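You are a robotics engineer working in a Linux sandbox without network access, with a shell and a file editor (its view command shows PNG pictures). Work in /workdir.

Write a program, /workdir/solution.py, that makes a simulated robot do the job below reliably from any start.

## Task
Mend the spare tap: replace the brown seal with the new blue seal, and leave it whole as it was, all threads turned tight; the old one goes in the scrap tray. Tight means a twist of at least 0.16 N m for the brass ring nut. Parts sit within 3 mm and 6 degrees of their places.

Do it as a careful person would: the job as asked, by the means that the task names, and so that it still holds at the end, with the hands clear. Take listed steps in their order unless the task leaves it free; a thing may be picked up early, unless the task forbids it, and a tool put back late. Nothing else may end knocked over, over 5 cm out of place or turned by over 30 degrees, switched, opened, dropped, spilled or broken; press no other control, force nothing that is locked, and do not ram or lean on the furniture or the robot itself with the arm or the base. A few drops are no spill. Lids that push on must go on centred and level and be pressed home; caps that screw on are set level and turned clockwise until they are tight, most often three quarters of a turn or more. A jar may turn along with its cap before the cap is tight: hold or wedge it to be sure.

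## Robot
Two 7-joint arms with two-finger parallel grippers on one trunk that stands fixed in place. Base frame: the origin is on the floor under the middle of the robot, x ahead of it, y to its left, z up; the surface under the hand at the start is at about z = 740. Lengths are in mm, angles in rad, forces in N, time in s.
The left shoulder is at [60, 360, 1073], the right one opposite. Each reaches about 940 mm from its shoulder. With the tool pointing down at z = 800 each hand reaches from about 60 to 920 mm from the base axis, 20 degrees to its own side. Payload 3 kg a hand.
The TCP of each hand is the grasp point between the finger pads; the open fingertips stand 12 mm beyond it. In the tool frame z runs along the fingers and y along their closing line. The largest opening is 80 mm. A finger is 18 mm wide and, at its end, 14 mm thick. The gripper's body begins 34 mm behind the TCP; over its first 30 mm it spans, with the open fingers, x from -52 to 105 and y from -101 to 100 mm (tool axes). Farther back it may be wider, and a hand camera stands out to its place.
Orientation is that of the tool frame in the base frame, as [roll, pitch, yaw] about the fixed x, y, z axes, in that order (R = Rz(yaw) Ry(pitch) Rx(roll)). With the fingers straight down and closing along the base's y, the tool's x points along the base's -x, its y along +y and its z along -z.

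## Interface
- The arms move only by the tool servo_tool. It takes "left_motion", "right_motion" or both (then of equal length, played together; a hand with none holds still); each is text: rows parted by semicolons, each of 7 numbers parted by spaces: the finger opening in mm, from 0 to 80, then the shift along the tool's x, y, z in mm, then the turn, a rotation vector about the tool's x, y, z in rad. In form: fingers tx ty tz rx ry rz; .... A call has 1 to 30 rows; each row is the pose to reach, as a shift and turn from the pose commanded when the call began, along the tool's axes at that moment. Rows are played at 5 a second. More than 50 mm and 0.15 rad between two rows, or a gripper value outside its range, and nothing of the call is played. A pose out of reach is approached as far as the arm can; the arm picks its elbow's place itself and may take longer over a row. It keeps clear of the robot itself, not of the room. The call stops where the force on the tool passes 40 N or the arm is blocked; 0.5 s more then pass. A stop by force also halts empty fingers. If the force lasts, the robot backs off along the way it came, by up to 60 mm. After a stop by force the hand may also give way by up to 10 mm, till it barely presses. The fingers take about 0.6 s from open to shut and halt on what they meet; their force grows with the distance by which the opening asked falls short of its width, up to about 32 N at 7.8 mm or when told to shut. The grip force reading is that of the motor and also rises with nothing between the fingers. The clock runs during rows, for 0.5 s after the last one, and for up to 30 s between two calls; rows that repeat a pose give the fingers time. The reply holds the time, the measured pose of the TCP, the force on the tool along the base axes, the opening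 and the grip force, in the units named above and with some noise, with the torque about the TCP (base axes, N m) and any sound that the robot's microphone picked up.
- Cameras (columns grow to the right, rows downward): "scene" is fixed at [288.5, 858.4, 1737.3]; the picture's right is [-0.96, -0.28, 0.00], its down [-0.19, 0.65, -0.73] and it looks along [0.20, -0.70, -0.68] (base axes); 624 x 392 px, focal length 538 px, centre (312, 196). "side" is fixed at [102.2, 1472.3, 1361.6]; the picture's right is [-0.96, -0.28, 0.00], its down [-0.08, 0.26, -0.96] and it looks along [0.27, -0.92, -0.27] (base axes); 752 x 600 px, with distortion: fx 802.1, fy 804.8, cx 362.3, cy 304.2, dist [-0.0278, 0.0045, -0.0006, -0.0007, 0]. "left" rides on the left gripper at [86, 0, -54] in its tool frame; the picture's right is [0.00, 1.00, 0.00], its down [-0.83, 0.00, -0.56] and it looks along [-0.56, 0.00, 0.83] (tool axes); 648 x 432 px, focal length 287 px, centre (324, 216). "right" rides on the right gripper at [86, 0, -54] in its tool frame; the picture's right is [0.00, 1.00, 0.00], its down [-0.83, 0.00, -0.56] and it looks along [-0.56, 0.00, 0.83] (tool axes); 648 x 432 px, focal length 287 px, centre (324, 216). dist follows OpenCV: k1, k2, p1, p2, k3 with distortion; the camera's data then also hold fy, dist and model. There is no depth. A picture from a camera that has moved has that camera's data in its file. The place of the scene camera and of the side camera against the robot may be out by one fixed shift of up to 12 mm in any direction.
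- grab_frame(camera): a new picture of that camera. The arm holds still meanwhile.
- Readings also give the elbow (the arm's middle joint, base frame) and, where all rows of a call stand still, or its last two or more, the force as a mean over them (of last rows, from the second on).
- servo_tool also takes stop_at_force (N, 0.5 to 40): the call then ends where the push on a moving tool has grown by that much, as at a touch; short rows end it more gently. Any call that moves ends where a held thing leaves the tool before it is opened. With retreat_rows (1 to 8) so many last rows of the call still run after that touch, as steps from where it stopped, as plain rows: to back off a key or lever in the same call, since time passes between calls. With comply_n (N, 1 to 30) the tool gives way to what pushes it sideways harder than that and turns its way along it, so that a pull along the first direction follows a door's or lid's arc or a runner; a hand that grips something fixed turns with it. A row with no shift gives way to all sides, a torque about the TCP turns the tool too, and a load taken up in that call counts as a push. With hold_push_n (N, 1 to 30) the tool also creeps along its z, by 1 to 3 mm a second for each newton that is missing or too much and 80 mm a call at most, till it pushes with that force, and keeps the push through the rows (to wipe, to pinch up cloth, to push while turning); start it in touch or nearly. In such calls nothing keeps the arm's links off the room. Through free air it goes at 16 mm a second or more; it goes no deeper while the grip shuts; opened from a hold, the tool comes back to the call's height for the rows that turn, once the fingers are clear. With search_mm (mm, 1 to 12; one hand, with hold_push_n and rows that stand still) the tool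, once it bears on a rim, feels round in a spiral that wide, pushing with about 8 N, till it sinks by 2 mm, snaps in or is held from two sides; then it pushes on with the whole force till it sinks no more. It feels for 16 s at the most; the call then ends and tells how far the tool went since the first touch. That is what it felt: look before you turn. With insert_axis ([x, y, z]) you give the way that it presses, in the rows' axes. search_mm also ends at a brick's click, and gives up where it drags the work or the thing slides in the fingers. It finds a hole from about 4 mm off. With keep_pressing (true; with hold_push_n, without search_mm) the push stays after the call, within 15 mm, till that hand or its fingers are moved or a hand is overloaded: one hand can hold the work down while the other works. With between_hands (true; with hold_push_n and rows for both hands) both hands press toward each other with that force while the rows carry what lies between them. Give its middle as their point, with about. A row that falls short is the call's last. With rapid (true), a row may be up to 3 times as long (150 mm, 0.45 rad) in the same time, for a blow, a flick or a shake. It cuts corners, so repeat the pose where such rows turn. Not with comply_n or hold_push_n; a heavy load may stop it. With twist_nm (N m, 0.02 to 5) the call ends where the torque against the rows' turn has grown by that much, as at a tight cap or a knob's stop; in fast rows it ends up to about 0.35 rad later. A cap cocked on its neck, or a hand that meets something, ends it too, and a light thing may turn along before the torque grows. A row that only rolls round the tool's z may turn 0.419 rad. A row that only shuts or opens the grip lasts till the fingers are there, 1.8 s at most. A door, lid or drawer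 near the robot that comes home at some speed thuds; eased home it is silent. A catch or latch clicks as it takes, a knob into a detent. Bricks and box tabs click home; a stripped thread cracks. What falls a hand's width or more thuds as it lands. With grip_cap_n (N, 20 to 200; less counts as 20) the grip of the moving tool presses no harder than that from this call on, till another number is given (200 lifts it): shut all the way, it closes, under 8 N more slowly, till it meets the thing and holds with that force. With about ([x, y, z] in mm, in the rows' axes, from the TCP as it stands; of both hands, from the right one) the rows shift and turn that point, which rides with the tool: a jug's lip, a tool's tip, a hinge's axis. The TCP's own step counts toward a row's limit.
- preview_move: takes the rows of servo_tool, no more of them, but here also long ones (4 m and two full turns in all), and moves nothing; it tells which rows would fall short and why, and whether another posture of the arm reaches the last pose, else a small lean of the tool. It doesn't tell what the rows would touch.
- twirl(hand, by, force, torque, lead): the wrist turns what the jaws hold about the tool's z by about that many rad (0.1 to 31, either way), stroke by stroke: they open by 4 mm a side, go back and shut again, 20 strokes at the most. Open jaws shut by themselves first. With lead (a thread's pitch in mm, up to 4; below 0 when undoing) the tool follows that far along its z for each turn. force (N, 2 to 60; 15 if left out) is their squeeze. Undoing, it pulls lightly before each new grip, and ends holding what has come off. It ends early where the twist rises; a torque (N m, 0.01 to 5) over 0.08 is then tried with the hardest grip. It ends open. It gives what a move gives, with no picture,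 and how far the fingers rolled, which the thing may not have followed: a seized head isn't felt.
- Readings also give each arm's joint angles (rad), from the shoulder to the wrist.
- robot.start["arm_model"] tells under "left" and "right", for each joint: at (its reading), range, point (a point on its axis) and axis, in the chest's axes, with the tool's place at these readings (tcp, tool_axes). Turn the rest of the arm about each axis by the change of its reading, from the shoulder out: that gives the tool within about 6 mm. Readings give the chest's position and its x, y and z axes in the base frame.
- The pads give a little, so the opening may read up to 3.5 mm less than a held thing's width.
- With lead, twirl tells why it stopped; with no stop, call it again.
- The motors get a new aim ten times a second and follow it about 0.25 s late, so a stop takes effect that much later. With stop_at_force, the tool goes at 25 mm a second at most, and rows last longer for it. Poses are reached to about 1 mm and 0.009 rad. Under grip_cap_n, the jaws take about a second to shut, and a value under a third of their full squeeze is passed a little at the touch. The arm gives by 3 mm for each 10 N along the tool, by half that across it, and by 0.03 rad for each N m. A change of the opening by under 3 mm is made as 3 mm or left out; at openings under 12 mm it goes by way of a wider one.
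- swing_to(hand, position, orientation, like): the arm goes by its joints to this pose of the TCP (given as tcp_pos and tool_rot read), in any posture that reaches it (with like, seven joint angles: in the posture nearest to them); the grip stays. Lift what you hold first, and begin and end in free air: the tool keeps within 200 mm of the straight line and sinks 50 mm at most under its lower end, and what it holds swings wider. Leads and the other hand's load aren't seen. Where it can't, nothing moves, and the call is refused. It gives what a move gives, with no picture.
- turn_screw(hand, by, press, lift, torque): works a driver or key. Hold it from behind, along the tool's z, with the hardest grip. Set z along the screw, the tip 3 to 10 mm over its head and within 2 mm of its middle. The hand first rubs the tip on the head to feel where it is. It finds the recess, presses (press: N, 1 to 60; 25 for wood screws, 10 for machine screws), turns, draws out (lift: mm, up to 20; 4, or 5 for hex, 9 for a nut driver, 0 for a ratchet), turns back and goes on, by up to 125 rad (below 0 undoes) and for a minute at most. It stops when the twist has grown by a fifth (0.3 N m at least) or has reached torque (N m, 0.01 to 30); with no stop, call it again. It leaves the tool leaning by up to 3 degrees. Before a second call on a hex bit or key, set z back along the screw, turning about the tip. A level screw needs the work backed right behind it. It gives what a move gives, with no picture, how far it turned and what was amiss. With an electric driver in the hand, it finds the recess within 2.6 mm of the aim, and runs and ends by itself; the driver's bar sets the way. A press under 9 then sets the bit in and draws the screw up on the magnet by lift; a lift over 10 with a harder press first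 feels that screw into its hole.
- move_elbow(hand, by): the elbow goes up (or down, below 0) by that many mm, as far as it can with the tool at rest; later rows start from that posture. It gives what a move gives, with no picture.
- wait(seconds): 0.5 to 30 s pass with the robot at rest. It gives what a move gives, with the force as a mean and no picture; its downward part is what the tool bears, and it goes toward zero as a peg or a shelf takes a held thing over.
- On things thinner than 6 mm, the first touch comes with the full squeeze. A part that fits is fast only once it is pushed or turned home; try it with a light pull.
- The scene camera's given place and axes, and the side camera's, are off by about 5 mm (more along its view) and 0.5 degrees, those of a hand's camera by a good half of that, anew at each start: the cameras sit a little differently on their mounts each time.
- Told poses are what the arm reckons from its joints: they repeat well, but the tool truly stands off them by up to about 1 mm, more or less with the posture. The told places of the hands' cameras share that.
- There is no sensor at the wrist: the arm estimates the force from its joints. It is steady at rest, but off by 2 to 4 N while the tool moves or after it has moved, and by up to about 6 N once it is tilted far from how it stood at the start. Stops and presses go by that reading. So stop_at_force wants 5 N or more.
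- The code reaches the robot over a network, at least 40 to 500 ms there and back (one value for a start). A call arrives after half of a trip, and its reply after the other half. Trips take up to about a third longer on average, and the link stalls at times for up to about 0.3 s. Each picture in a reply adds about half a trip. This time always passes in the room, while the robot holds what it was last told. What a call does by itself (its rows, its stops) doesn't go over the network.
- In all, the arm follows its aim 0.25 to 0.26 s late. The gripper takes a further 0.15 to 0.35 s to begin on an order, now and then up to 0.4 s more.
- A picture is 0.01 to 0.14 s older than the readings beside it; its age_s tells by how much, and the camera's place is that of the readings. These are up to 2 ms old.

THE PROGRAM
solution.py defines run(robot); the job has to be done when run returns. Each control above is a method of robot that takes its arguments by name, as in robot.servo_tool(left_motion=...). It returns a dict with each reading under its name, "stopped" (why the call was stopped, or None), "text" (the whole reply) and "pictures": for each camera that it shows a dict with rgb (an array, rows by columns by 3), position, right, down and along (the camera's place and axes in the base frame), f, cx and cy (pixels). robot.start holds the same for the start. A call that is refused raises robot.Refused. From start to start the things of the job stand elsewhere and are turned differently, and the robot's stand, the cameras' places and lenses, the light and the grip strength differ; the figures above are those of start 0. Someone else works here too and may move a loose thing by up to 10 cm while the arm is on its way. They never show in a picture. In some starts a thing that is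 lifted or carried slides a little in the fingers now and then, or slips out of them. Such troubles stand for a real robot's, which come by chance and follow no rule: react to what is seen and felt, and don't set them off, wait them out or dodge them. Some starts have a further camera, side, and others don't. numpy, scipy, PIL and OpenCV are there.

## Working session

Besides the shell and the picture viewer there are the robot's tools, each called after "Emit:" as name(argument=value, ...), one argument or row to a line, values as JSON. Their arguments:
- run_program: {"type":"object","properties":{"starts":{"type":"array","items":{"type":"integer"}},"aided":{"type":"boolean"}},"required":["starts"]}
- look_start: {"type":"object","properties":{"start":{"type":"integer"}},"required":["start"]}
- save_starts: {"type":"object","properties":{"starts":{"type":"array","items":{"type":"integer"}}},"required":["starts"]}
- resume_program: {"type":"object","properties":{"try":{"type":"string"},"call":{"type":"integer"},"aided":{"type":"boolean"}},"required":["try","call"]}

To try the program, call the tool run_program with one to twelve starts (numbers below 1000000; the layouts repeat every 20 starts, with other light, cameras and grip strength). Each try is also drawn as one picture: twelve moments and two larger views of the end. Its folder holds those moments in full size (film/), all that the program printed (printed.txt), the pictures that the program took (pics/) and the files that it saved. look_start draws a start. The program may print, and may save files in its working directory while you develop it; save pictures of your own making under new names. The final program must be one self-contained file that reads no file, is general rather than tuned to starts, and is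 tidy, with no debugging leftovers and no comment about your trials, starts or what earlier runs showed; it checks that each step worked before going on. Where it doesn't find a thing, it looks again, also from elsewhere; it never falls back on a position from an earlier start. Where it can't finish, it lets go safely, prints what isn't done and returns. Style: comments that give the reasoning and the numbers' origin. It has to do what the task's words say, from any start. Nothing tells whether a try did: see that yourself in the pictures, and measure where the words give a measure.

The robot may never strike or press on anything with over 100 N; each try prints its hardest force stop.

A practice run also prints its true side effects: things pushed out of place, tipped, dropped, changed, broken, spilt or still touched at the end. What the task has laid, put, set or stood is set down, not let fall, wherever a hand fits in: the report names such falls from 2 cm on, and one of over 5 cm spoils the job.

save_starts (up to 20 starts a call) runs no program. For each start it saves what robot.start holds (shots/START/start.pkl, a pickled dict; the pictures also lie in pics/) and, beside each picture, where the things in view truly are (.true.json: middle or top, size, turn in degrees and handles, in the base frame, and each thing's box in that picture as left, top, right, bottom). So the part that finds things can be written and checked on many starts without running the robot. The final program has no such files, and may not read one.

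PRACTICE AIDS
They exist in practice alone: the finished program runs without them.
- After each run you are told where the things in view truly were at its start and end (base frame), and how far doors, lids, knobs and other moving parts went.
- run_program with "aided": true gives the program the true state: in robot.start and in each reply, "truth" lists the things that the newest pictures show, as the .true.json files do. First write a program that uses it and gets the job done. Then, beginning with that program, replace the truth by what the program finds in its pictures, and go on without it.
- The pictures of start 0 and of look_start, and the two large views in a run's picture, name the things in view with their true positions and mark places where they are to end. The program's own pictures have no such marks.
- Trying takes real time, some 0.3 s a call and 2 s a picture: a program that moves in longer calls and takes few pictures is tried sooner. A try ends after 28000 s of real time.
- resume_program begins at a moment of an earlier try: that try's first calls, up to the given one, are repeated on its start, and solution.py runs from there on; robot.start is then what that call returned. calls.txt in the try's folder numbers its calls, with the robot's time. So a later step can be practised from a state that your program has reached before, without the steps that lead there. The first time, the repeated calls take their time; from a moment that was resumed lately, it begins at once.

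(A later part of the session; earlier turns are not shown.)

View /workdir/pics/scenes0.png

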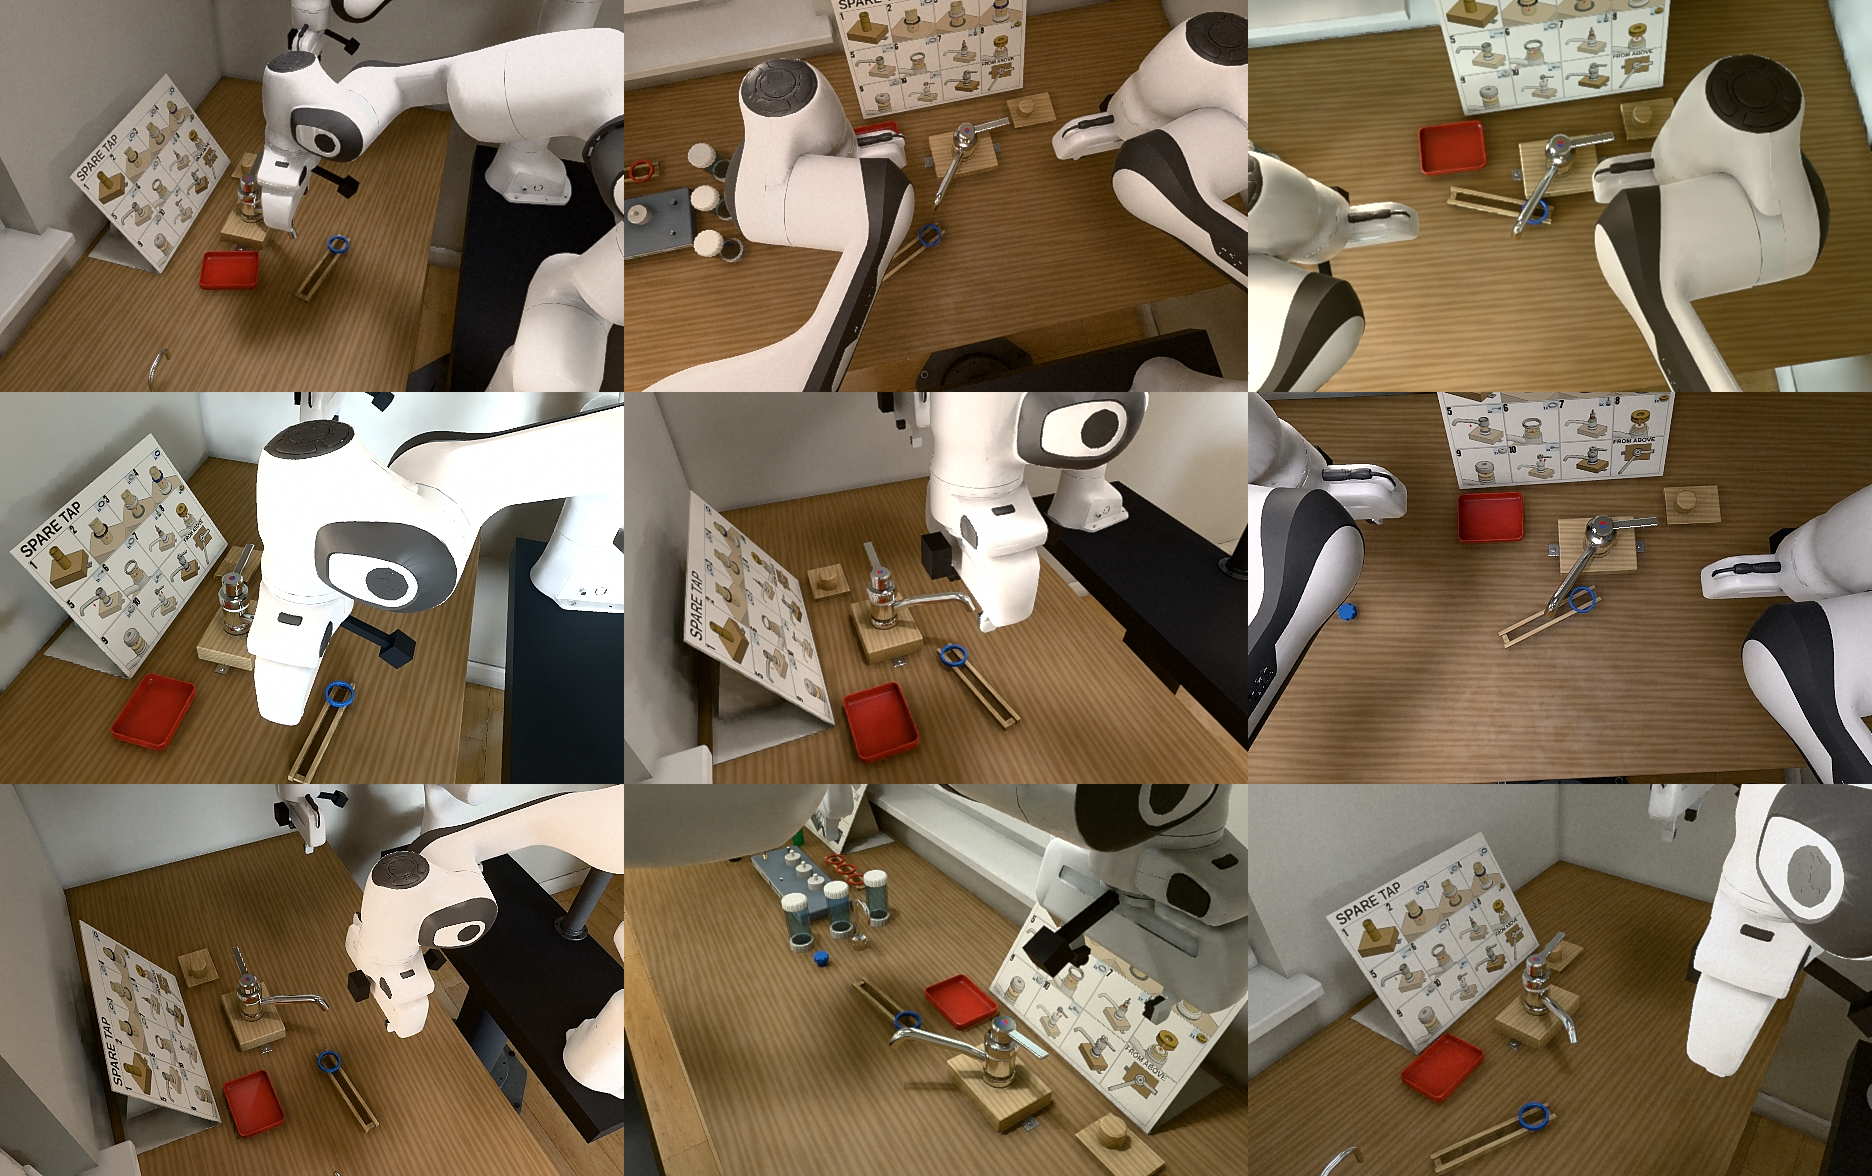

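```bash
mkdir -p /workdir/dev; cd /workdir; cat > dev/base.py <<'EOF'
import numpy as np, cv2, time, pickle
from scipy.spatial.transform import Rotation as Rot

DOWN = np.diag([-1.0, 1.0, -1.0])
def Rz(a): return Rot.from_rotvec([0,0,a]).as_matrix()
def Ry(a): return Rot.from_rotvec([0,a,0]).as_matrix()
def Rx(a): return Rot.from_rotvec([a,0,0]).as_matrix()
def down(yaw=0.0, pitch=0.0): return Rz(np.radians(yaw)) @ Ry(-np.radians(pitch)) @ DOWN

class Arm:
    def __init__(s, robot, name, shared):
        s.r, s.n, s.sh = robot, name, shared
        s.gap = s.sh['last'][name+'_finger_gap']
    @property
    def last(s): return s.sh['last']
    @property
    def p(s): return np.array(s.last[s.n+'_tcp_pos'], float)
    @property
    def R(s): return Rot.from_euler('xyz', s.last[s.n+'_tool_rot']).as_matrix()
    def show(s, tag=''):
        l = s.last; n = s.n
        print(tag, n, 't=%.1f'%l['time'], l[n+'_tcp_pos'], l[n+'_tool_rot'], 'F', l[n+'_force'], 'T', l[n+'_torque'], 'gap', l[n+'_finger_gap'], l[n+'_finger_force'], 'q', l[n+'_joint angles'], 'stop', l['stopped'])
    def rows(s, rows, **kw):
        txt = '; '.join(' '.join('%.4f'%v for v in r) for r in rows)
        s.sh['last'] = s.r.servo_tool(**{s.n+'_motion': txt}, **kw)
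        return s.last
    def move(s, p=None, R=None, gap=None, step=40, astep=0.12, hold=0, **kw):
        if gap is not None: s.gap = gap
        while True:
            p0, R0 = s.p, s.R
            pp = p0 if p is None else np.array(p, float)
            RR = R0 if R is None else R
            d = R0.T @ (pp-p0); w = Rot.from_matrix(R0.T@RR).as_rotvec()
            n = int(max(1, np.ceil(np.linalg.norm(d)/step), np.ceil(np.linalg.norm(w)/astep)))
            m = min(n, 30-hold)
            rows = [[s.gap, *(d*k/n), *(w*k/n)] for k in range(1, m+1)]
            rows += [rows[-1]]*hold
            r = s.rows(rows, **kw)
            if m == n or r['stopped']: return r
    def rel(s, d, **kw): return s.move(s.p+np.array(d, float), **kw)
    def pic(s):
        r = s.r.grab_frame(camera=s.n)
        return r['pictures'][s.n]
    def look(s, target, dist, yaw, elev):
        # camera looks at target from dist, elev degrees below the horizontal
        R = down(yaw, 55.8-elev)
        along = R @ np.array([-0.562,0,0.827])
        cam = np.array(target, float) - along*dist
        return s.move(cam - R @ np.array([86,0,-54.0]), R)

def arms(robot):
    sh = {'last': robot.start}
    return Arm(robot,'left',sh), Arm(robot,'right',sh)
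EOF
cat > dev/e1.py <<'EOF'
def run(robot):
    L, R = arms(robot)
    L.move([450,350,1100], down())
    r = R.look([880,-20,880], 300, 0, 35); R.show(); print(r['text']); print(r.keys(), r['pictures'].keys())
    R.pic()
    for y in (60,-80):
        R.look([905,y,900], 190, 0, 35); R.show(); R.pic()
    R.move([560,-100,1050], down())
    R.look([685,0,850], 200, 20, 30); R.show(); R.pic()
    R.look([685,0,830], 200, 40, 15); R.show(); R.pic()
    robot.grab_frame(camera='side')
EOF
cat dev/base.py dev/e1.py > solution.py
```

```text
(no output)
```

Emit:
run_program(
  starts=[0],
  aided=true,
)

```text
start 0: the program ran to its end; ended at 17 s after 13 calls; force stops 0; side effects: none; picture: runs/002_start0/film.png
truly, at the start (base frame, mm): foot gasket middle [685.0, 0.0, 777.0], turned -90.0 degrees; foot flange middle [685.0, 0.0, 785.0], turned -90.0 degrees; blue seal middle [459.0, 18.0, 756.0], turned -104.0 degrees; swivel spout middle [621.0, 45.0, 839.0], turned 145.0 degrees; slip ring middle [685.0, 1.0, 840.0], turned -90.0 degrees; dome cover middle [685.0, 0.0, 856.0], turned -90.0 degrees; chrome handle middle [685.0, -37.0, 887.0], turned -90.0 degrees; brown seal middle [685.0, 0.0, 795.0], turned -90.0 degrees; scrap top [680.0, 161.0, 744.0], turned 17.0 degrees; ring rest middle [476.0, 86.0, 746.0], turned -104.0 degrees; scrap tray middle [680.0, 161.0, 751.0], turned 17.0 degrees; blue knob middle [575.0, 490.0, 753.0], turned -90.0 degrees; swan neck spout middle [675.0, 480.0, 810.0], turned -90.0 degrees; clear housing middle [565.0, 580.0, 804.0], turned -90.0 degrees
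truly, at the end (base frame, mm): foot gasket middle [685.0, 0.0, 777.0], turned -90.0 degrees; foot flange middle [685.0, 0.0, 785.0], turned -90.0 degrees; blue seal middle [459.0, 18.0, 756.0], turned -104.0 degrees; swivel spout middle [621.0, 45.0, 839.0], turned 145.0 degrees; slip ring middle [685.0, 1.0, 840.0], turned -90.0 degrees; dome cover middle [685.0, 0.0, 856.0], turned -90.0 degrees; chrome handle middle [685.0, -37.0, 887.0], turned -90.0 degrees; brown seal middle [685.0, 0.0, 795.0], turned -90.0 degrees; scrap top [680.0, 161.0, 744.0], turned 17.0 degrees; ring rest middle [476.0, 86.0, 746.0], turned -104.0 degrees; scrap tray middle [680.0, 161.0, 751.0], turned 17.0 degrees; leaflet middle [929.0, 0.0, 873.0], turned -90.0 degrees; clear housing middle [565.0, 580.0, 804.0], turned -90.0 degrees; blue knob middle [575.0, 490.0, 753.0], turned -90.0 degrees; swan neck spout middle [675.0, 480.0, 810.0], turned -90.0 degrees; clear housing middle [665.0, 580.0, 804.0], turned -90.0 degrees
 right t=3.8 [733.1, -20.3, 1031.7] [-3.137, 0.363, 3.138] F [-1.1, 0.7, 0.9] T [-0.06, -0.24, -0.22] gap 80.0 0.1 q [0.422, 0.522, 0.091, 1.532, -0.311, 0.794, 0.684] stop None
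time: 3.8
left_tcp_pos: [449.7, 349.5, 1100.2]
left_tool_rot: [-3.142, 0.0, -3.141]
left_force: [1.2, 0.0, -0.4]
left_torque: [0.1, 0.06, -0.26]
left_finger_gap: 80.0
left_finger_force: 0.1
left_joint angles: [0.065, -0.51, -0.033, 2.501, -0.017, 1.15, 0.042]
left_elbow: [-22.0, 368.1, 1389.0]
right_tcp_pos: [733.1, -20.3, 1031.7]
right_tool_rot: [-3.137, 0.363, 3.138]
right_force: [-1.1, 0.7, 0.9]
right_torque: [-0.06, -0.24, -0.22]
right_finger_gap: 80.0
right_finger_force: 0.1
right_joint angles: [0.422, 0.522, 0.091, 1.532, -0.311, 0.794, 0.684]
right_elbow: [266.0, -259.9, 1305.9]
right joints allow a turn about the tool's z of: [1.92, -4.538]
chest position: [-0.2, -0.4, 1073.1]
chest axes: [[1.0, 0.0001, 0.0001], [-0.0001, 1.0, 0.0002], [-0.0001, -0.0002, 1.0]]
dict_keys(['stopped', 'text', 'time', 'left_tcp_pos', 'left_tool_rot', 'left_force', 'left_torque', 'left_finger_gap', 'left_finger_force', 'left_joint angles', 'left_elbow', 'right_tcp_pos', 'right_tool_rot', 'right_force', 'right_torque', 'right_finger_gap', 'right_finger_force', 'right_joint angles', 'right_elbow', "right joints allow a turn about the tool's z of", 'chest position', 'chest axes', 'truth', 'pictures']) dict_keys([])
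 right t=6.4 [822.0, 42.0, 998.6] [3.138, 0.363, -3.14] F [0.4, 0.7, 0.5] T [-0.2, -0.01, -0.08] gap 80.0 0.1 q [0.494, 1.194, 0.094, 0.456, -0.281, 1.185, 0.579] stop None
 right t=8.6 [849.0, -78.5, 990.2] [3.136, 0.361, -3.14] F [-0.6, 2.4, 0.4] T [-0.24, -0.04, -0.23] gap 80.0 0.1 q [0.358, 0.883, 0.007, 1.037, -0.162, 0.885, 0.44] stop None
 right t=13.3 [615.7, -24.6, 939.6] [3.137, 0.447, -2.793] F [0.0, 0.8, 1.1] T [-0.2, -0.14, -0.1] gap 80.0 0.2 q [0.473, 0.34, 0.049, 2.136, -0.36, 0.237, 0.497] stop None
 right t=15.4 [613.7, -59.8, 896.6] [-3.135, 0.714, -2.44] F [0.4, 1.2, 0.9] T [-0.25, -0.05, -0.22] gap 80.0 0.0 q [0.211, 0.471, 0.159, 2.278, -0.541, -0.321, 0.204] stop None
```

```bash
cd /workdir; ls runs/002_start0 runs/002_start0/pics; cat runs/002_start0/calls.txt | cut -c1-150; cat > dev/mont.py <<'EOF'
import sys, cv2, numpy as np
# mont.py out cols scale files[:x0,y0,x1,y1]
out, cols, sc = sys.argv[1], int(sys.argv[2]), float(sys.argv[3])
ims=[]
for f in sys.argv[4:]:
    c=None
    if ':' in f: f,c=f.split(':'); c=[int(v) for v in c.split(',')]
    im=cv2.imread(f)
    if c: im=im[c[1]:c[3],c[0]:c[2]]
    im=cv2.resize(im,None,fx=sc,fy=sc,interpolation=cv2.INTER_CUBIC if sc>1 else cv2.INTER_AREA)
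    cv2.putText(im,'/'.join(f.split('/')[-3::2])[-30:],(3,12),0,0.42,(0,255,255),1)
    ims.append(im)
h=max(i.shape[0] for i in ims); w=max(i.shape[1] for i in ims)
ims=[cv2.copyMakeBorder(i,0,h-i.shape[0],0,w-i.shape[1],0) for i in ims]
while len(ims)%cols: ims.append(np.zeros_like(ims[0]))
cv2.imwrite(out,np.vstack([np.hstack(ims[i:i+cols]) for i in range(0,len(ims),cols)]))
EOF
```

```text
runs/002_start0:
calls.txt
film
film.png
pics
printed.txt
solution.py

runs/002_start0/pics:
000_left.json
000_left.png
000_right.json
000_right.png
000_scene.json
000_scene.png
000_side.json
000_side.png
003_right.json
003_right.png
006_right.json
006_right.png
008_right.json
008_right.png
012_right.json
012_right.png
014_right.json
014_right.png
015_side.json
015_side.png
1 1.6 s servo_tool
2 3.8 s servo_tool
3 4.1 s grab_frame
4 6.4 s servo_tool
5 6.7 s grab_frame
6 8.6 s servo_tool
7 8.9 s grab_frame
8 11.5 s servo_tool
9 13.3 s servo_tool
10 13.6 s grab_frame
11 15.4 s servo_tool
12 15.8 s grab_frame
13 16.2 s grab_frame
```

```bash
cd /workdir; P=runs/002_start0/pics; python3 dev/mont.py pics/a.png 2 1.5 $P/006_right.png $P/008_right.png $P/012_right.png $P/014_right.png;  python3 dev/mont.py pics/b.png 1 3 $P/003_right.png:130,60,520,340
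```

```text
(no output)
```

View /workdir/pics/a.png

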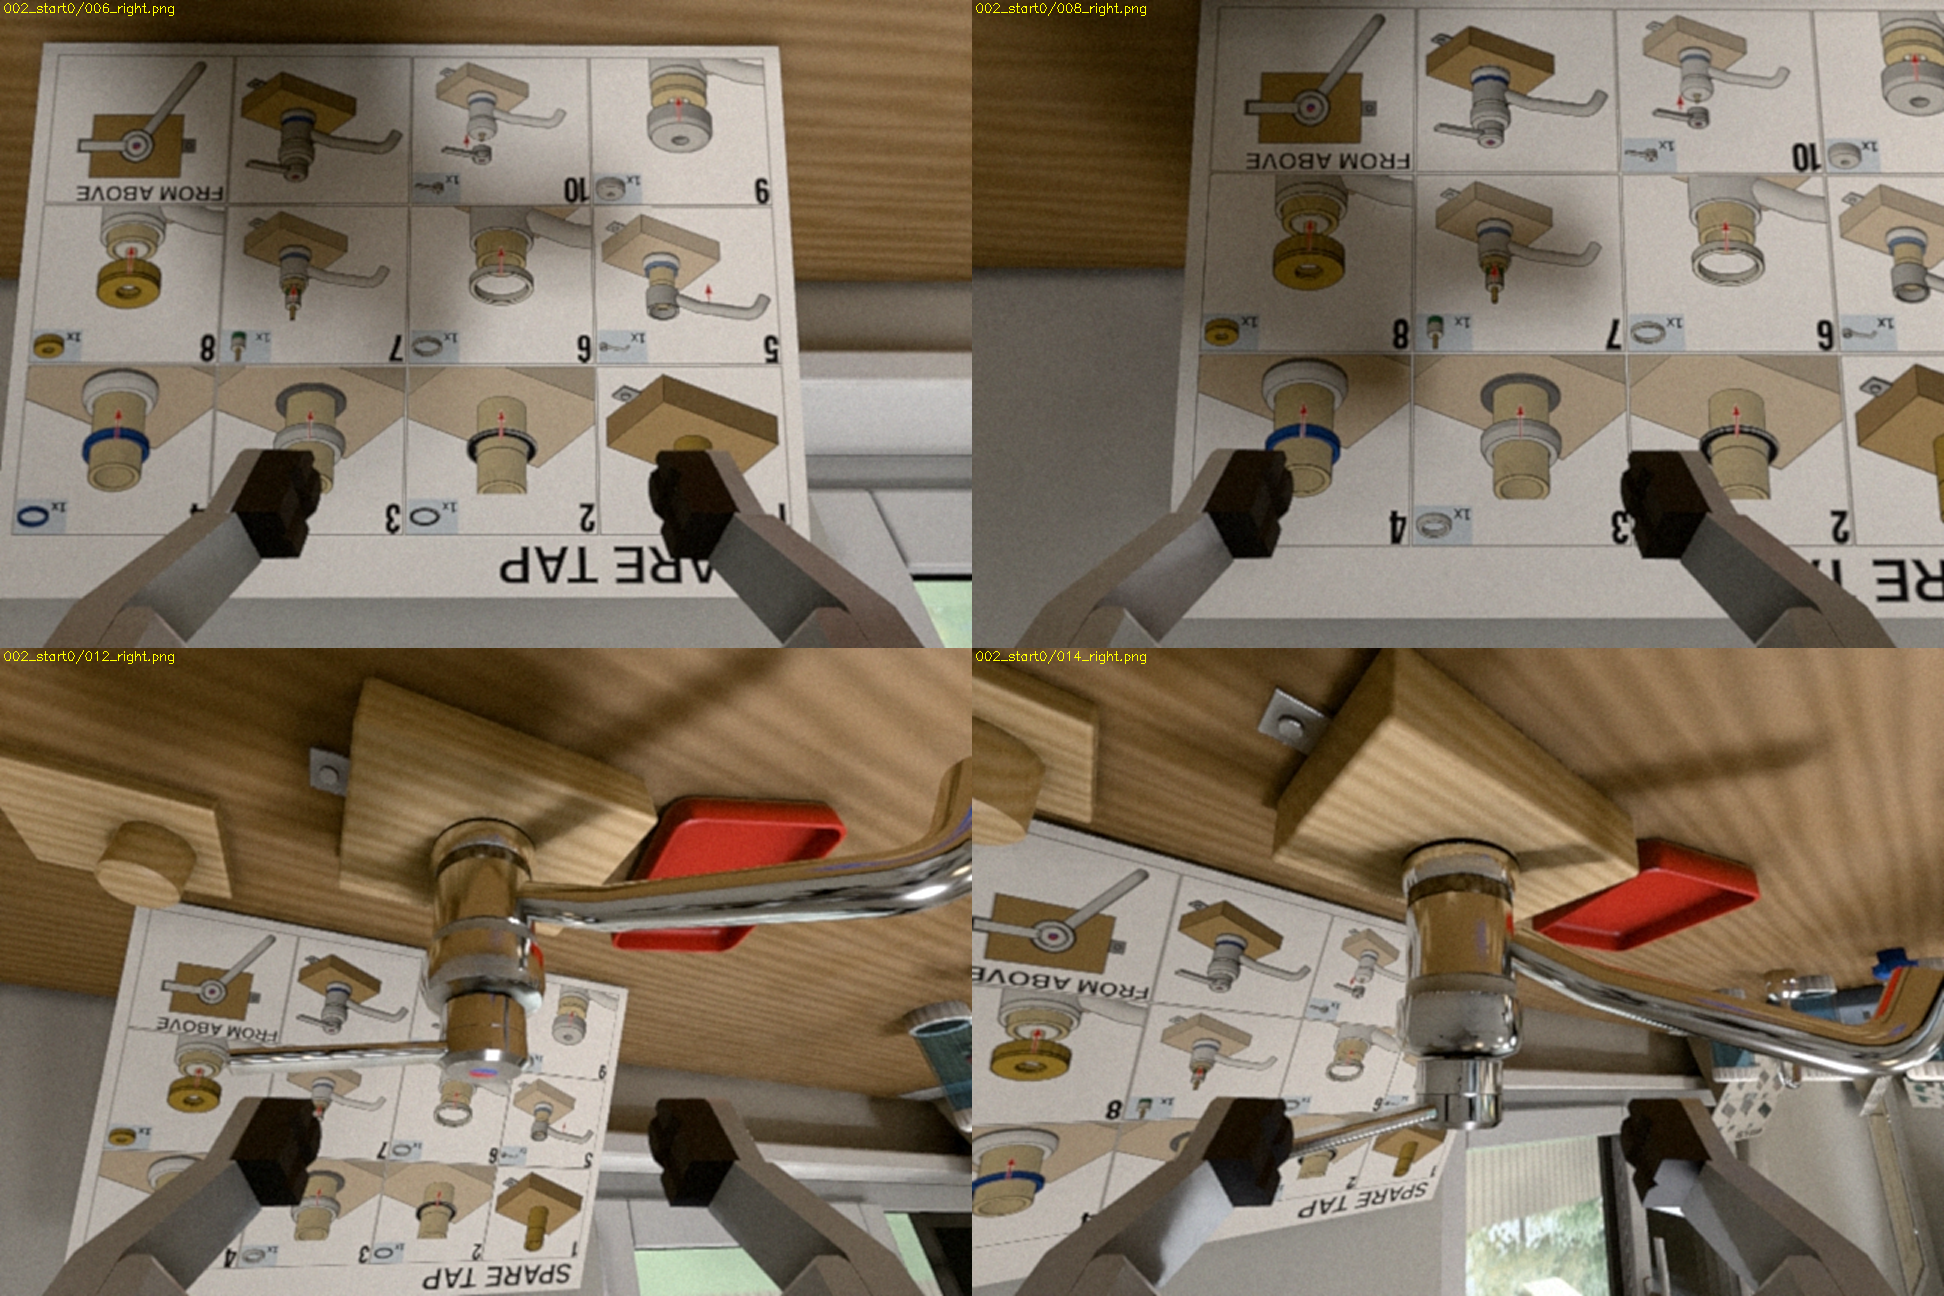

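```bash
cd /workdir; python3 -c "
import cv2
im=cv2.imread('runs/002_start0/pics/008_right.png')[0:370,150:648][::-1,::-1]
cv2.imwrite('pics/a.png',cv2.resize(im,None,fx=3.5,fy=3.5,interpolation=cv2.INTER_CUBIC))
"
```

```text
(no output)
```

View /workdir/pics/a.png

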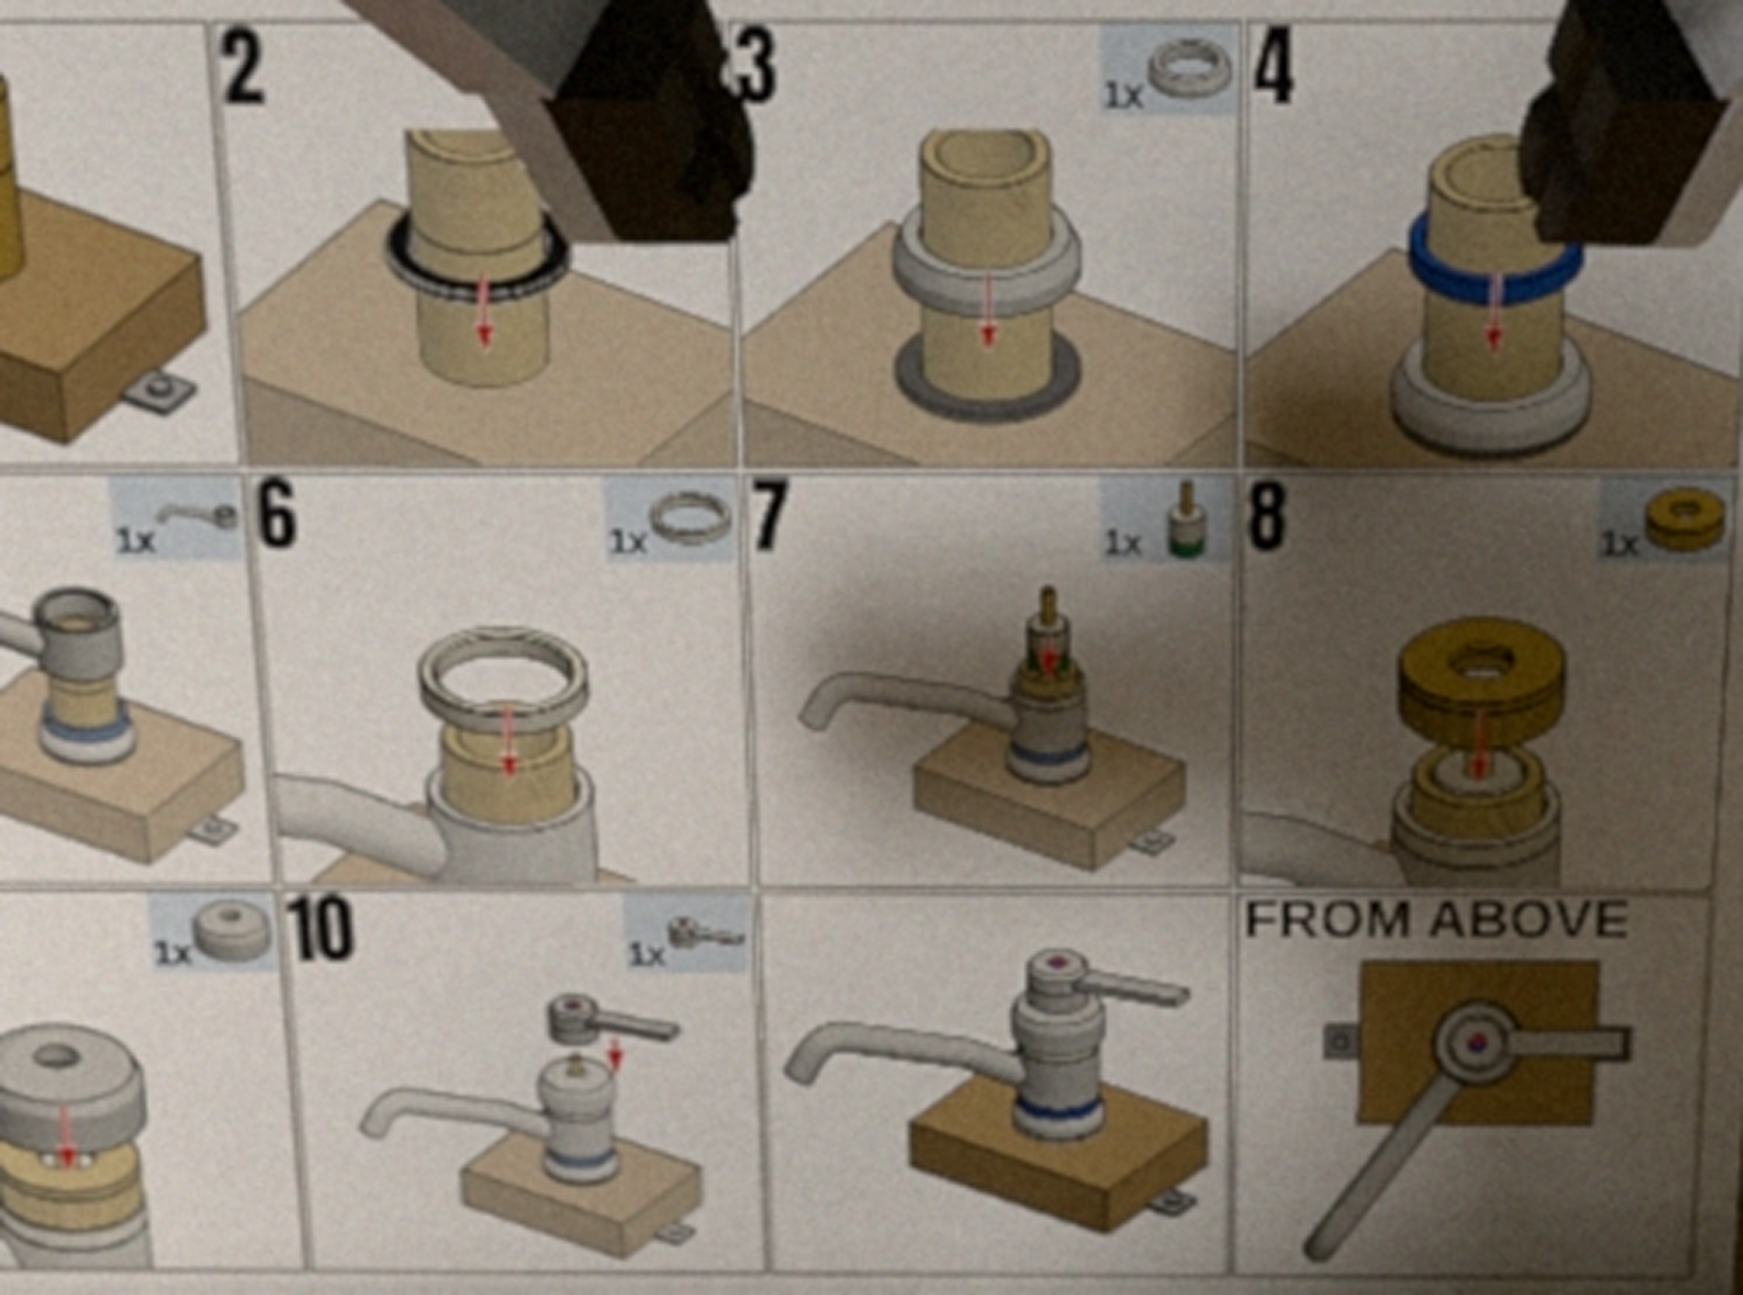

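```bash
cd /workdir; cat >> dev/base.py <<'EOF'

def truth(r, *names):
    t = r.get('truth') or []
    if isinstance(t, dict): t = t.get('things', t)
    for x in t:
        if not names or any(n in x['name'] for n in names):
            print('   T', x['name'], x.get('centre', x.get('top')), x['size'], x.get('yaw'), x.get('tilt'), x.get('foot_top_z'))
EOF
cat > dev/e2.py <<'EOF'
def run(robot):
    L, R = arms(robot)
    L.move([560,330,1000], down(-70))
    L.look([685,0,860], 330, -75, 22); L.show()
    R.move([685,0,1000], down(90)); R.show(); R.pic()
    R.move([685,0,940], down(90), gap=60); R.show(); R.pic()
    R.move([685,0,888], down(90), gap=60, step=15); R.show(); R.pic(); L.pic()
    R.move(gap=0, hold=3); R.show('grip')
    R.pic()
    for k in range(8):
        R.rows([[0,0,0,-2,0,0,0]]*3); R.show('pull')
    R.rel([0,0,50], step=10); R.show(); R.pic(); r=robot.grab_frame(camera='left'); truth(r)
EOF
cat dev/base.py dev/e2.py > solution.py
```

```text
(no output)
```

Emit:
run_program(
  starts=[0],
  aided=true,
)

```text
start 0: the program ran to its end; ended at 29 s after 22 calls; force stops 0; side effects: mt handle is still touched; picture: runs/003_start0/film.png
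truly, at the start (base frame, mm): foot gasket middle [685.0, 0.0, 777.0], turned -90.0 degrees; foot flange middle [685.0, 0.0, 785.0], turned -90.0 degrees; blue seal middle [459.0, 18.0, 756.0], turned -104.0 degrees; swivel spout middle [621.0, 45.0, 839.0], turned 145.0 degrees; slip ring middle [685.0, 1.0, 840.0], turned -90.0 degrees; dome cover middle [685.0, 0.0, 856.0], turned -90.0 degrees; chrome handle middle [685.0, -37.0, 887.0], turned -90.0 degrees; brown seal middle [685.0, 0.0, 795.0], turned -90.0 degrees; scrap top [680.0, 161.0, 744.0], turned 17.0 degrees; ring rest middle [476.0, 86.0, 746.0], turned -104.0 degrees; scrap tray middle [680.0, 161.0, 751.0], turned 17.0 degrees; blue knob middle [575.0, 490.0, 753.0], turned -90.0 degrees; swan neck spout middle [675.0, 480.0, 810.0], turned -90.0 degrees; clear housing middle [565.0, 580.0, 804.0], turned -90.0 degrees
truly, at the end (base frame, mm): foot gasket middle [685.0, 0.0, 777.0], turned -90.0 degrees; foot flange middle [685.0, 0.0, 785.0], turned -90.0 degrees; blue seal middle [459.0, 18.0, 756.0], turned -104.0 degrees; swivel spout middle [620.0, 45.0, 839.0], turned 145.0 degrees; slip ring middle [685.0, 1.0, 840.0], turned -90.0 degrees; valve cartridge middle [685.0, 0.0, 853.0], turned -90.0 degrees; dome cover middle [685.0, 0.0, 856.0], turned -90.0 degrees; chrome handle middle [685.0, -37.0, 953.0], turned -90.0 degrees; brown seal middle [685.0, 0.0, 795.0], turned -90.0 degrees; scrap top [680.0, 161.0, 744.0], turned 17.0 degrees; scrap tray middle [680.0, 161.0, 751.0], turned 17.0 degrees; leaflet middle [929.0, 0.0, 873.0], turned -90.0 degrees; ring rest middle [476.0, 86.0, 746.0], turned -104.0 degrees; swan neck spout middle [675.0, 480.0, 810.0], turned -90.0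 degrees; blue knob middle [575.0, 490.0, 753.0], turned -90.0 degrees; clear housing middle [665.0, 580.0, 804.0], turned -90.0 degrees
[-3.136, -0.002, -1.573] F [0.7, 1.1, -0.1] T [-0.05, -0.05, 0.04] gap 37.6 32.2 q [0.318, 0.745, 0.267, 1.456, -0.223, 0.969, -0.925] stop None
pull right t=20.9 [685.1, -0.1, 895.5] [-3.138, -0.003, -1.573] F [0.7, 0.4, -1.0] T [0.04, -0.03, 0.05] gap 37.6 32.1 q [0.316, 0.744, 0.267, 1.454, -0.223, 0.972, -0.925] stop None
pull right t=22.4 [685.4, 0.2, 897.7] [-3.138, -0.003, -1.573] F [0.8, 0.8, -0.9] T [-0.01, 0.01, 0.02] gap 37.6 31.9 q [0.316, 0.74, 0.269, 1.454, -0.223, 0.976, -0.927] stop None
pull right t=23.8 [685.3, 0.0, 899.4] [-3.138, -0.003, -1.573] F [1.3, 0.7, -1.8] T [0.02, 0.16, 0.08] gap 37.6 32.0 q [0.316, 0.738, 0.269, 1.452, -0.222, 0.979, -0.927] stop None
pull right t=25.1 [685.3, -0.2, 902.3] [-3.138, -0.003, -1.573] F [1.3, 1.0, -1.2] T [-0.05, 0.1, 0.1] gap 37.6 32.1 q [0.316, 0.733, 0.269, 1.452, -0.222, 0.983, -0.927] stop None
pull right t=26.6 [685.2, -0.0, 903.8] [-3.138, -0.003, -1.573] F [0.9, 1.3, -0.6] T [-0.04, 0.1, 0.05] gap 37.6 32.2 q [0.316, 0.731, 0.271, 1.452, -0.22, 0.986, -0.927] stop None
 right t=28.3 [684.9, -0.3, 953.9] [-3.138, -0.004, -1.574] F [-1.0, 0.7, -1.4] T [-0.02, -0.15, -0.01] gap 37.6 32.0 q [0.309, 0.668, 0.283, 1.424, -0.202, 1.075, -0.937] stop None
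   T foot gasket [685.0, 0.0, 777.0] [58.0, 58.0, 4.0] -90.0 0 [775.0, 779.0]
   T foot flange [685.0, 0.0, 785.0] [58.0, 58.0, 12.0] -90.0 0 [779.0, 791.0]
   T blue seal [459.0, 18.0, 756.0] [51.0, 51.0, 8.0] -104.0 0 [752.0, 760.0]
   T swivel spout [620.0, 45.0, 839.0] [207.0, 51.0, 83.0] 145.0 1 [796.0, 883.0]
   T slip ring [685.0, 1.0, 840.0] [51.0, 51.0, 8.0] -90.0 1 [835.0, 844.0]
   T valve cartridge [685.0, 0.0, 853.0] [28.0, 28.0, 60.0] -90.0 0 [823.0, 883.0]
   T dome cover [685.0, 0.0, 856.0] [57.0, 57.0, 24.0] -90.0 0 [844.0, 868.0]
   T chrome handle [685.0, -37.0, 953.0] [113.0, 38.0, 36.0] -90.0 0 [935.0, 972.0]
   T brown seal [685.0, 0.0, 795.0] [51.0, 51.0, 8.0] -90.0 1 [791.0, 800.0]
   T scrap [680.0, 161.0, 744.0] [124.0, 94.0] 17.0 None None
   T scrap tray [680.0, 161.0, 751.0] [130.0, 100.0, 22.0] 17.0 0 [740.0, 762.0]
   T leaflet [929.0, 0.0, 873.0] [420.0, 193.0, 265.0] -90.0 0 [740.0, 1005.0]
   T ring rest [476.0, 86.0, 746.0] [210.0, 34.0, 12.0] -104.0 0 [740.0, 752.0]
   T swan neck spout [675.0, 480.0, 810.0] [83.0, 32.0, 141.0] -90.0 0 [740.0, 881.0]
   T blue knob [575.0, 490.0, 753.0] [34.0, 34.0, 27.0] -90.0 0 [740.0, 767.0]
   T clear housing [665.0, 580.0, 804.0] [55.0, 55.0, 128.0] -90.0 0 [740.0, 868.0]
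```

```bash
cd /workdir; P=runs/003_start0/pics; head -9 runs/003_start0/printed.txt | cut -c1-200; ls $P/*.png; python3 dev/mont.py pics/a.png 3 1 $(ls $P/*.png | grep -v 000_)
```

```text
 left t=4.7 [633.5, 197.8, 986.3] [-3.138, 0.585, 1.836] F [2.7, 0.6, 1.3] T [-0.14, 0.4, -0.53] gap 80.0 0.1 q [0.171, 0.173, 0.014, 2.154, 0.838, 0.73, -1.74] stop None
 right t=8.3 [685.0, -0.0, 999.7] [3.138, -0.006, -1.569] F [-0.5, 0.8, 0.3] T [-0.08, -0.06, -0.06] gap 80.0 0.1 q [0.309, 0.634, 0.291, 1.363, -0.188, 1.18, -0.953] stop None
 right t=10.0 [685.2, 0.2, 940.3] [-3.138, 0.007, -1.574] F [1.0, 0.7, 0.2] T [-0.04, 0.18, -0.04] gap 60.0 0.1 q [0.305, 0.684, 0.283, 1.435, -0.201, 1.044, -0.939] stop None
 right t=12.0 [685.3, -0.1, 887.8] [-3.138, -0.003, -1.573] F [0.5, 1.2, 0.0] T [-0.1, 0.06, 0.11] gap 60.0 0.0 q [0.318, 0.756, 0.264, 1.456, -0.227, 0.96, -0.923] stop None
grip right t=14.9 [685.2, -0.0, 888.0] [-3.138, -0.003, -1.573] F [0.5, 1.2, -0.3] T [-0.13, 0.09, 0.11] gap 37.6 32.1 q [0.318, 0.754, 0.265, 1.456, -0.227, 0.96, -0.923] stop None
pull right t=16.7 [685.2, -0.2, 888.9] [-3.138, -0.003, -1.573] F [0.4, 1.0, -2.1] T [-0.13, 0.05, 0.07] gap 37.6 31.7 q [0.318, 0.752, 0.265, 1.456, -0.225, 0.962, -0.925] stop None
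pull right t=18.1 [685.1, -0.2, 888.9] [-3.138, -0.003, -1.573] F [1.0, 1.6, -7.9] T [-0.13, 0.03, 0.05] gap 37.6 32.0 q [0.318, 0.752, 0.265, 1.456, -0.227, 0.962, -0.923] stop None
pull right t=19.5 [685.2, -0.2, 894.3] [-3.136, -0.002, -1.573] F [0.7, 1.1, -0.1] T [-0.05, -0.05, 0.04] gap 37.6 32.2 q [0.318, 0.745, 0.267, 1.456, -0.223, 0.969, -0.925] stop None
pull right t=20.9 [685.1, -0.1, 895.5] [-3.138, -0.003, -1.573] F [0.7, 0.4, -1.0] T [0.04, -0.03, 0.05] gap 37.6 32.1 q [0.316, 0.744, 0.267, 1.454, -0.223, 0.972, -0.925] stop None
runs/003_start0/pics/000_left.png
runs/003_start0/pics/000_right.png
runs/003_start0/pics/000_scene.png
runs/003_start0/pics/000_side.png
runs/003_start0/pics/005_right.png
runs/003_start0/pics/007_right.png
runs/003_start0/pics/009_right.png
runs/003_start0/pics/010_left.png
runs/003_start0/pics/013_right.png
runs/003_start0/pics/025_right.png
runs/003_start0/pics/026_left.png
```

View /workdir/pics/a.png

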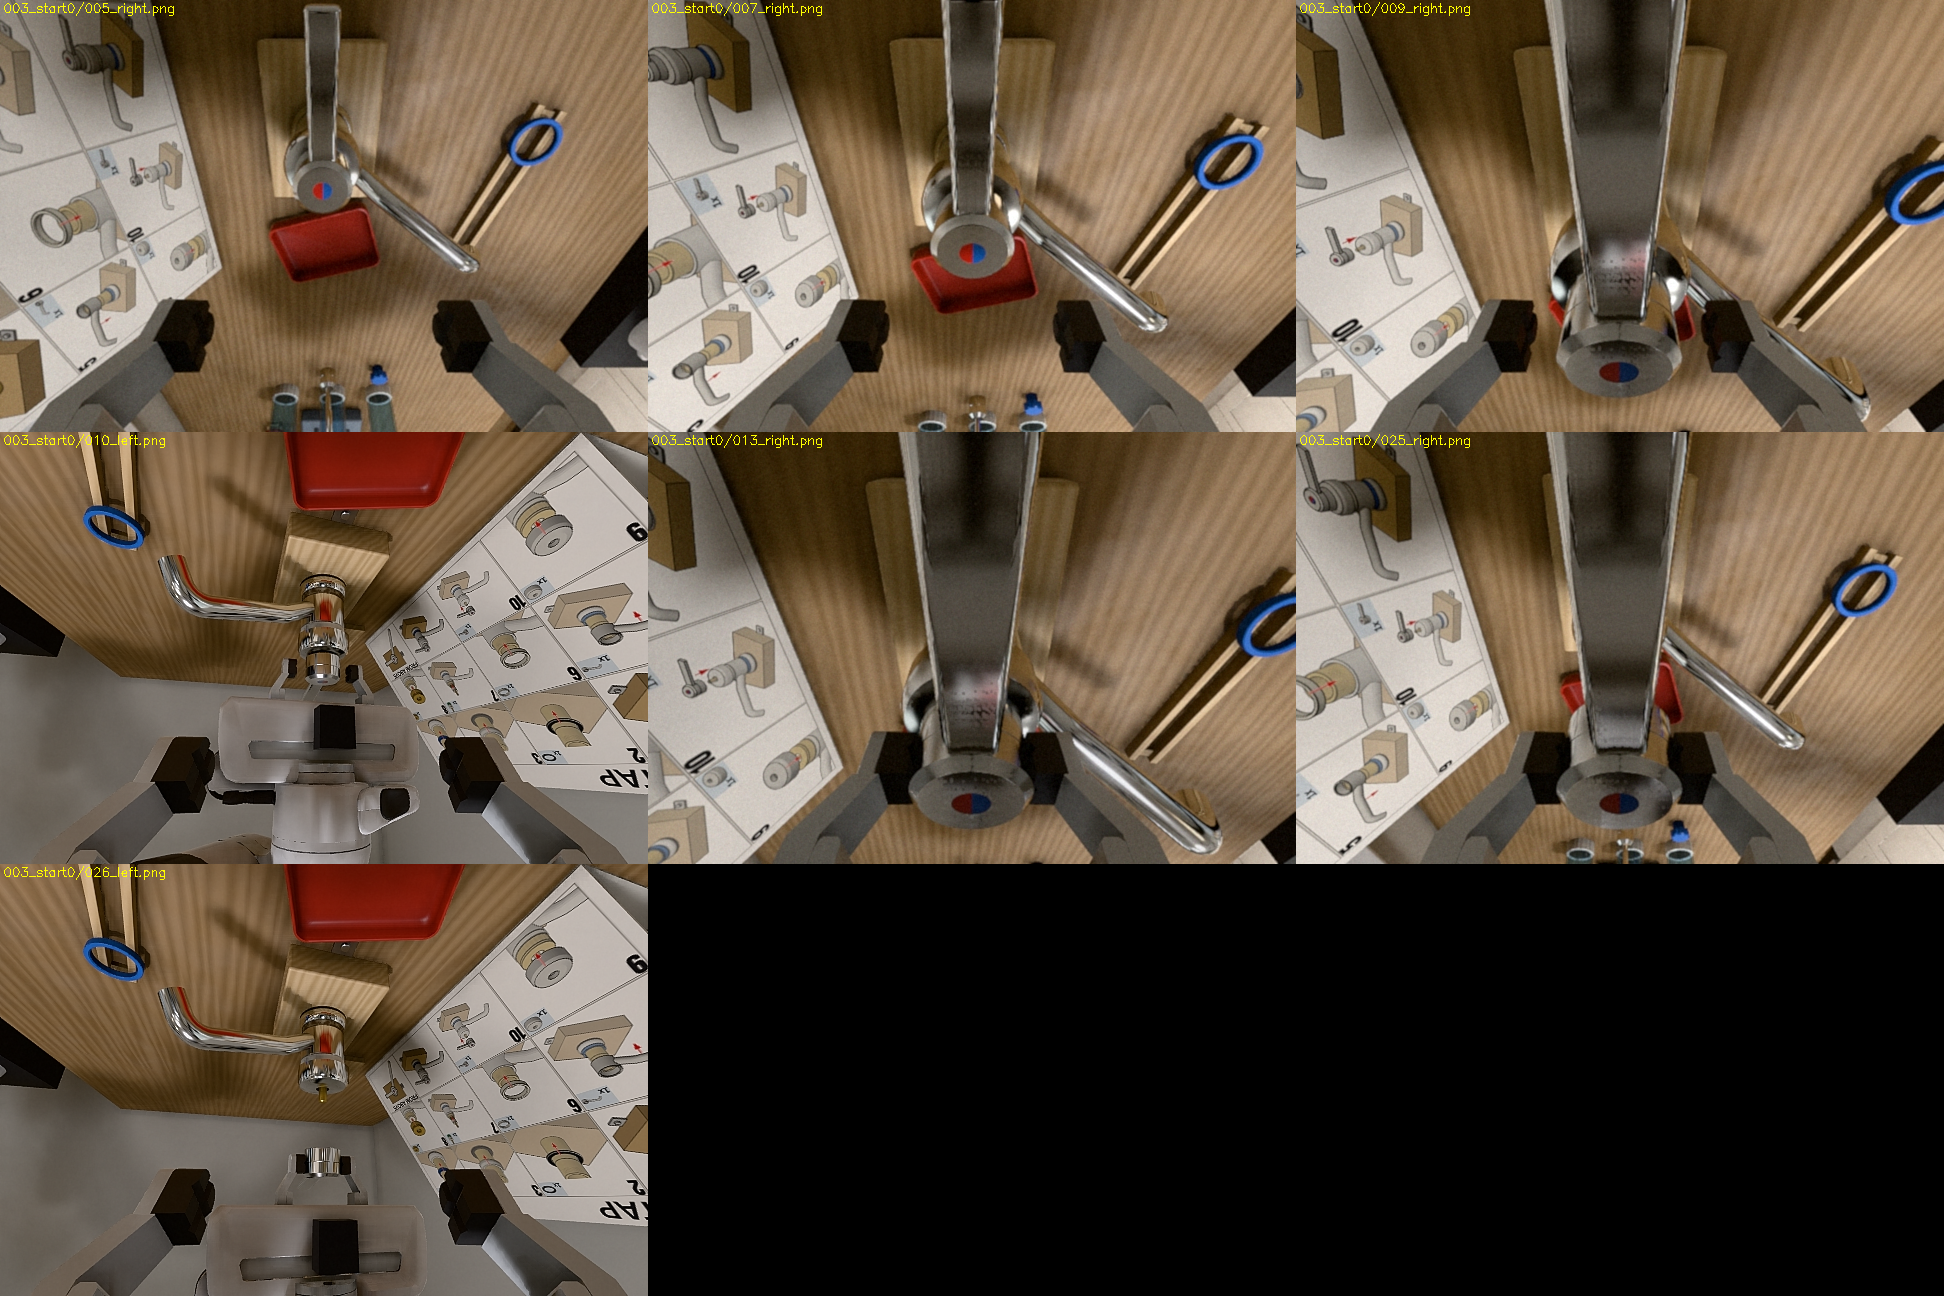

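```bash
cd /workdir; cat > dev/e3.py <<'EOF'
def run(robot):
    L, R = arms(robot); R.gap=0
    R.move([480,-250,954], down(90))
    R.move([480,-250,770], down(90))
    R.move([480,-250,750], down(90), stop_at_force=5, step=5); R.show('set')
    R.move(gap=60, hold=2); R.rel([0,0,80]); r=robot.grab_frame(camera='right'); truth(r,'handle')
    R.move([560,-150,950], down(90))
    R.move([685,0,950], down(90), gap=80); R.pic()
    R.move([685,0,860], down(90), step=15); R.pic()
    R.move(gap=0, hold=3); R.show('grip'); R.pic()
    for k in range(4):
        R.rows([[0,0,0,-2,0,0,0]]*3); R.show('pull')
    R.rel([0,0,60], step=10); R.show(); R.pic(); r=robot.grab_frame(camera='left'); truth(r, 'dome','nut','cartr')
EOF
cat dev/base.py dev/e3.py > solution.py
```

```text
(no output)
```

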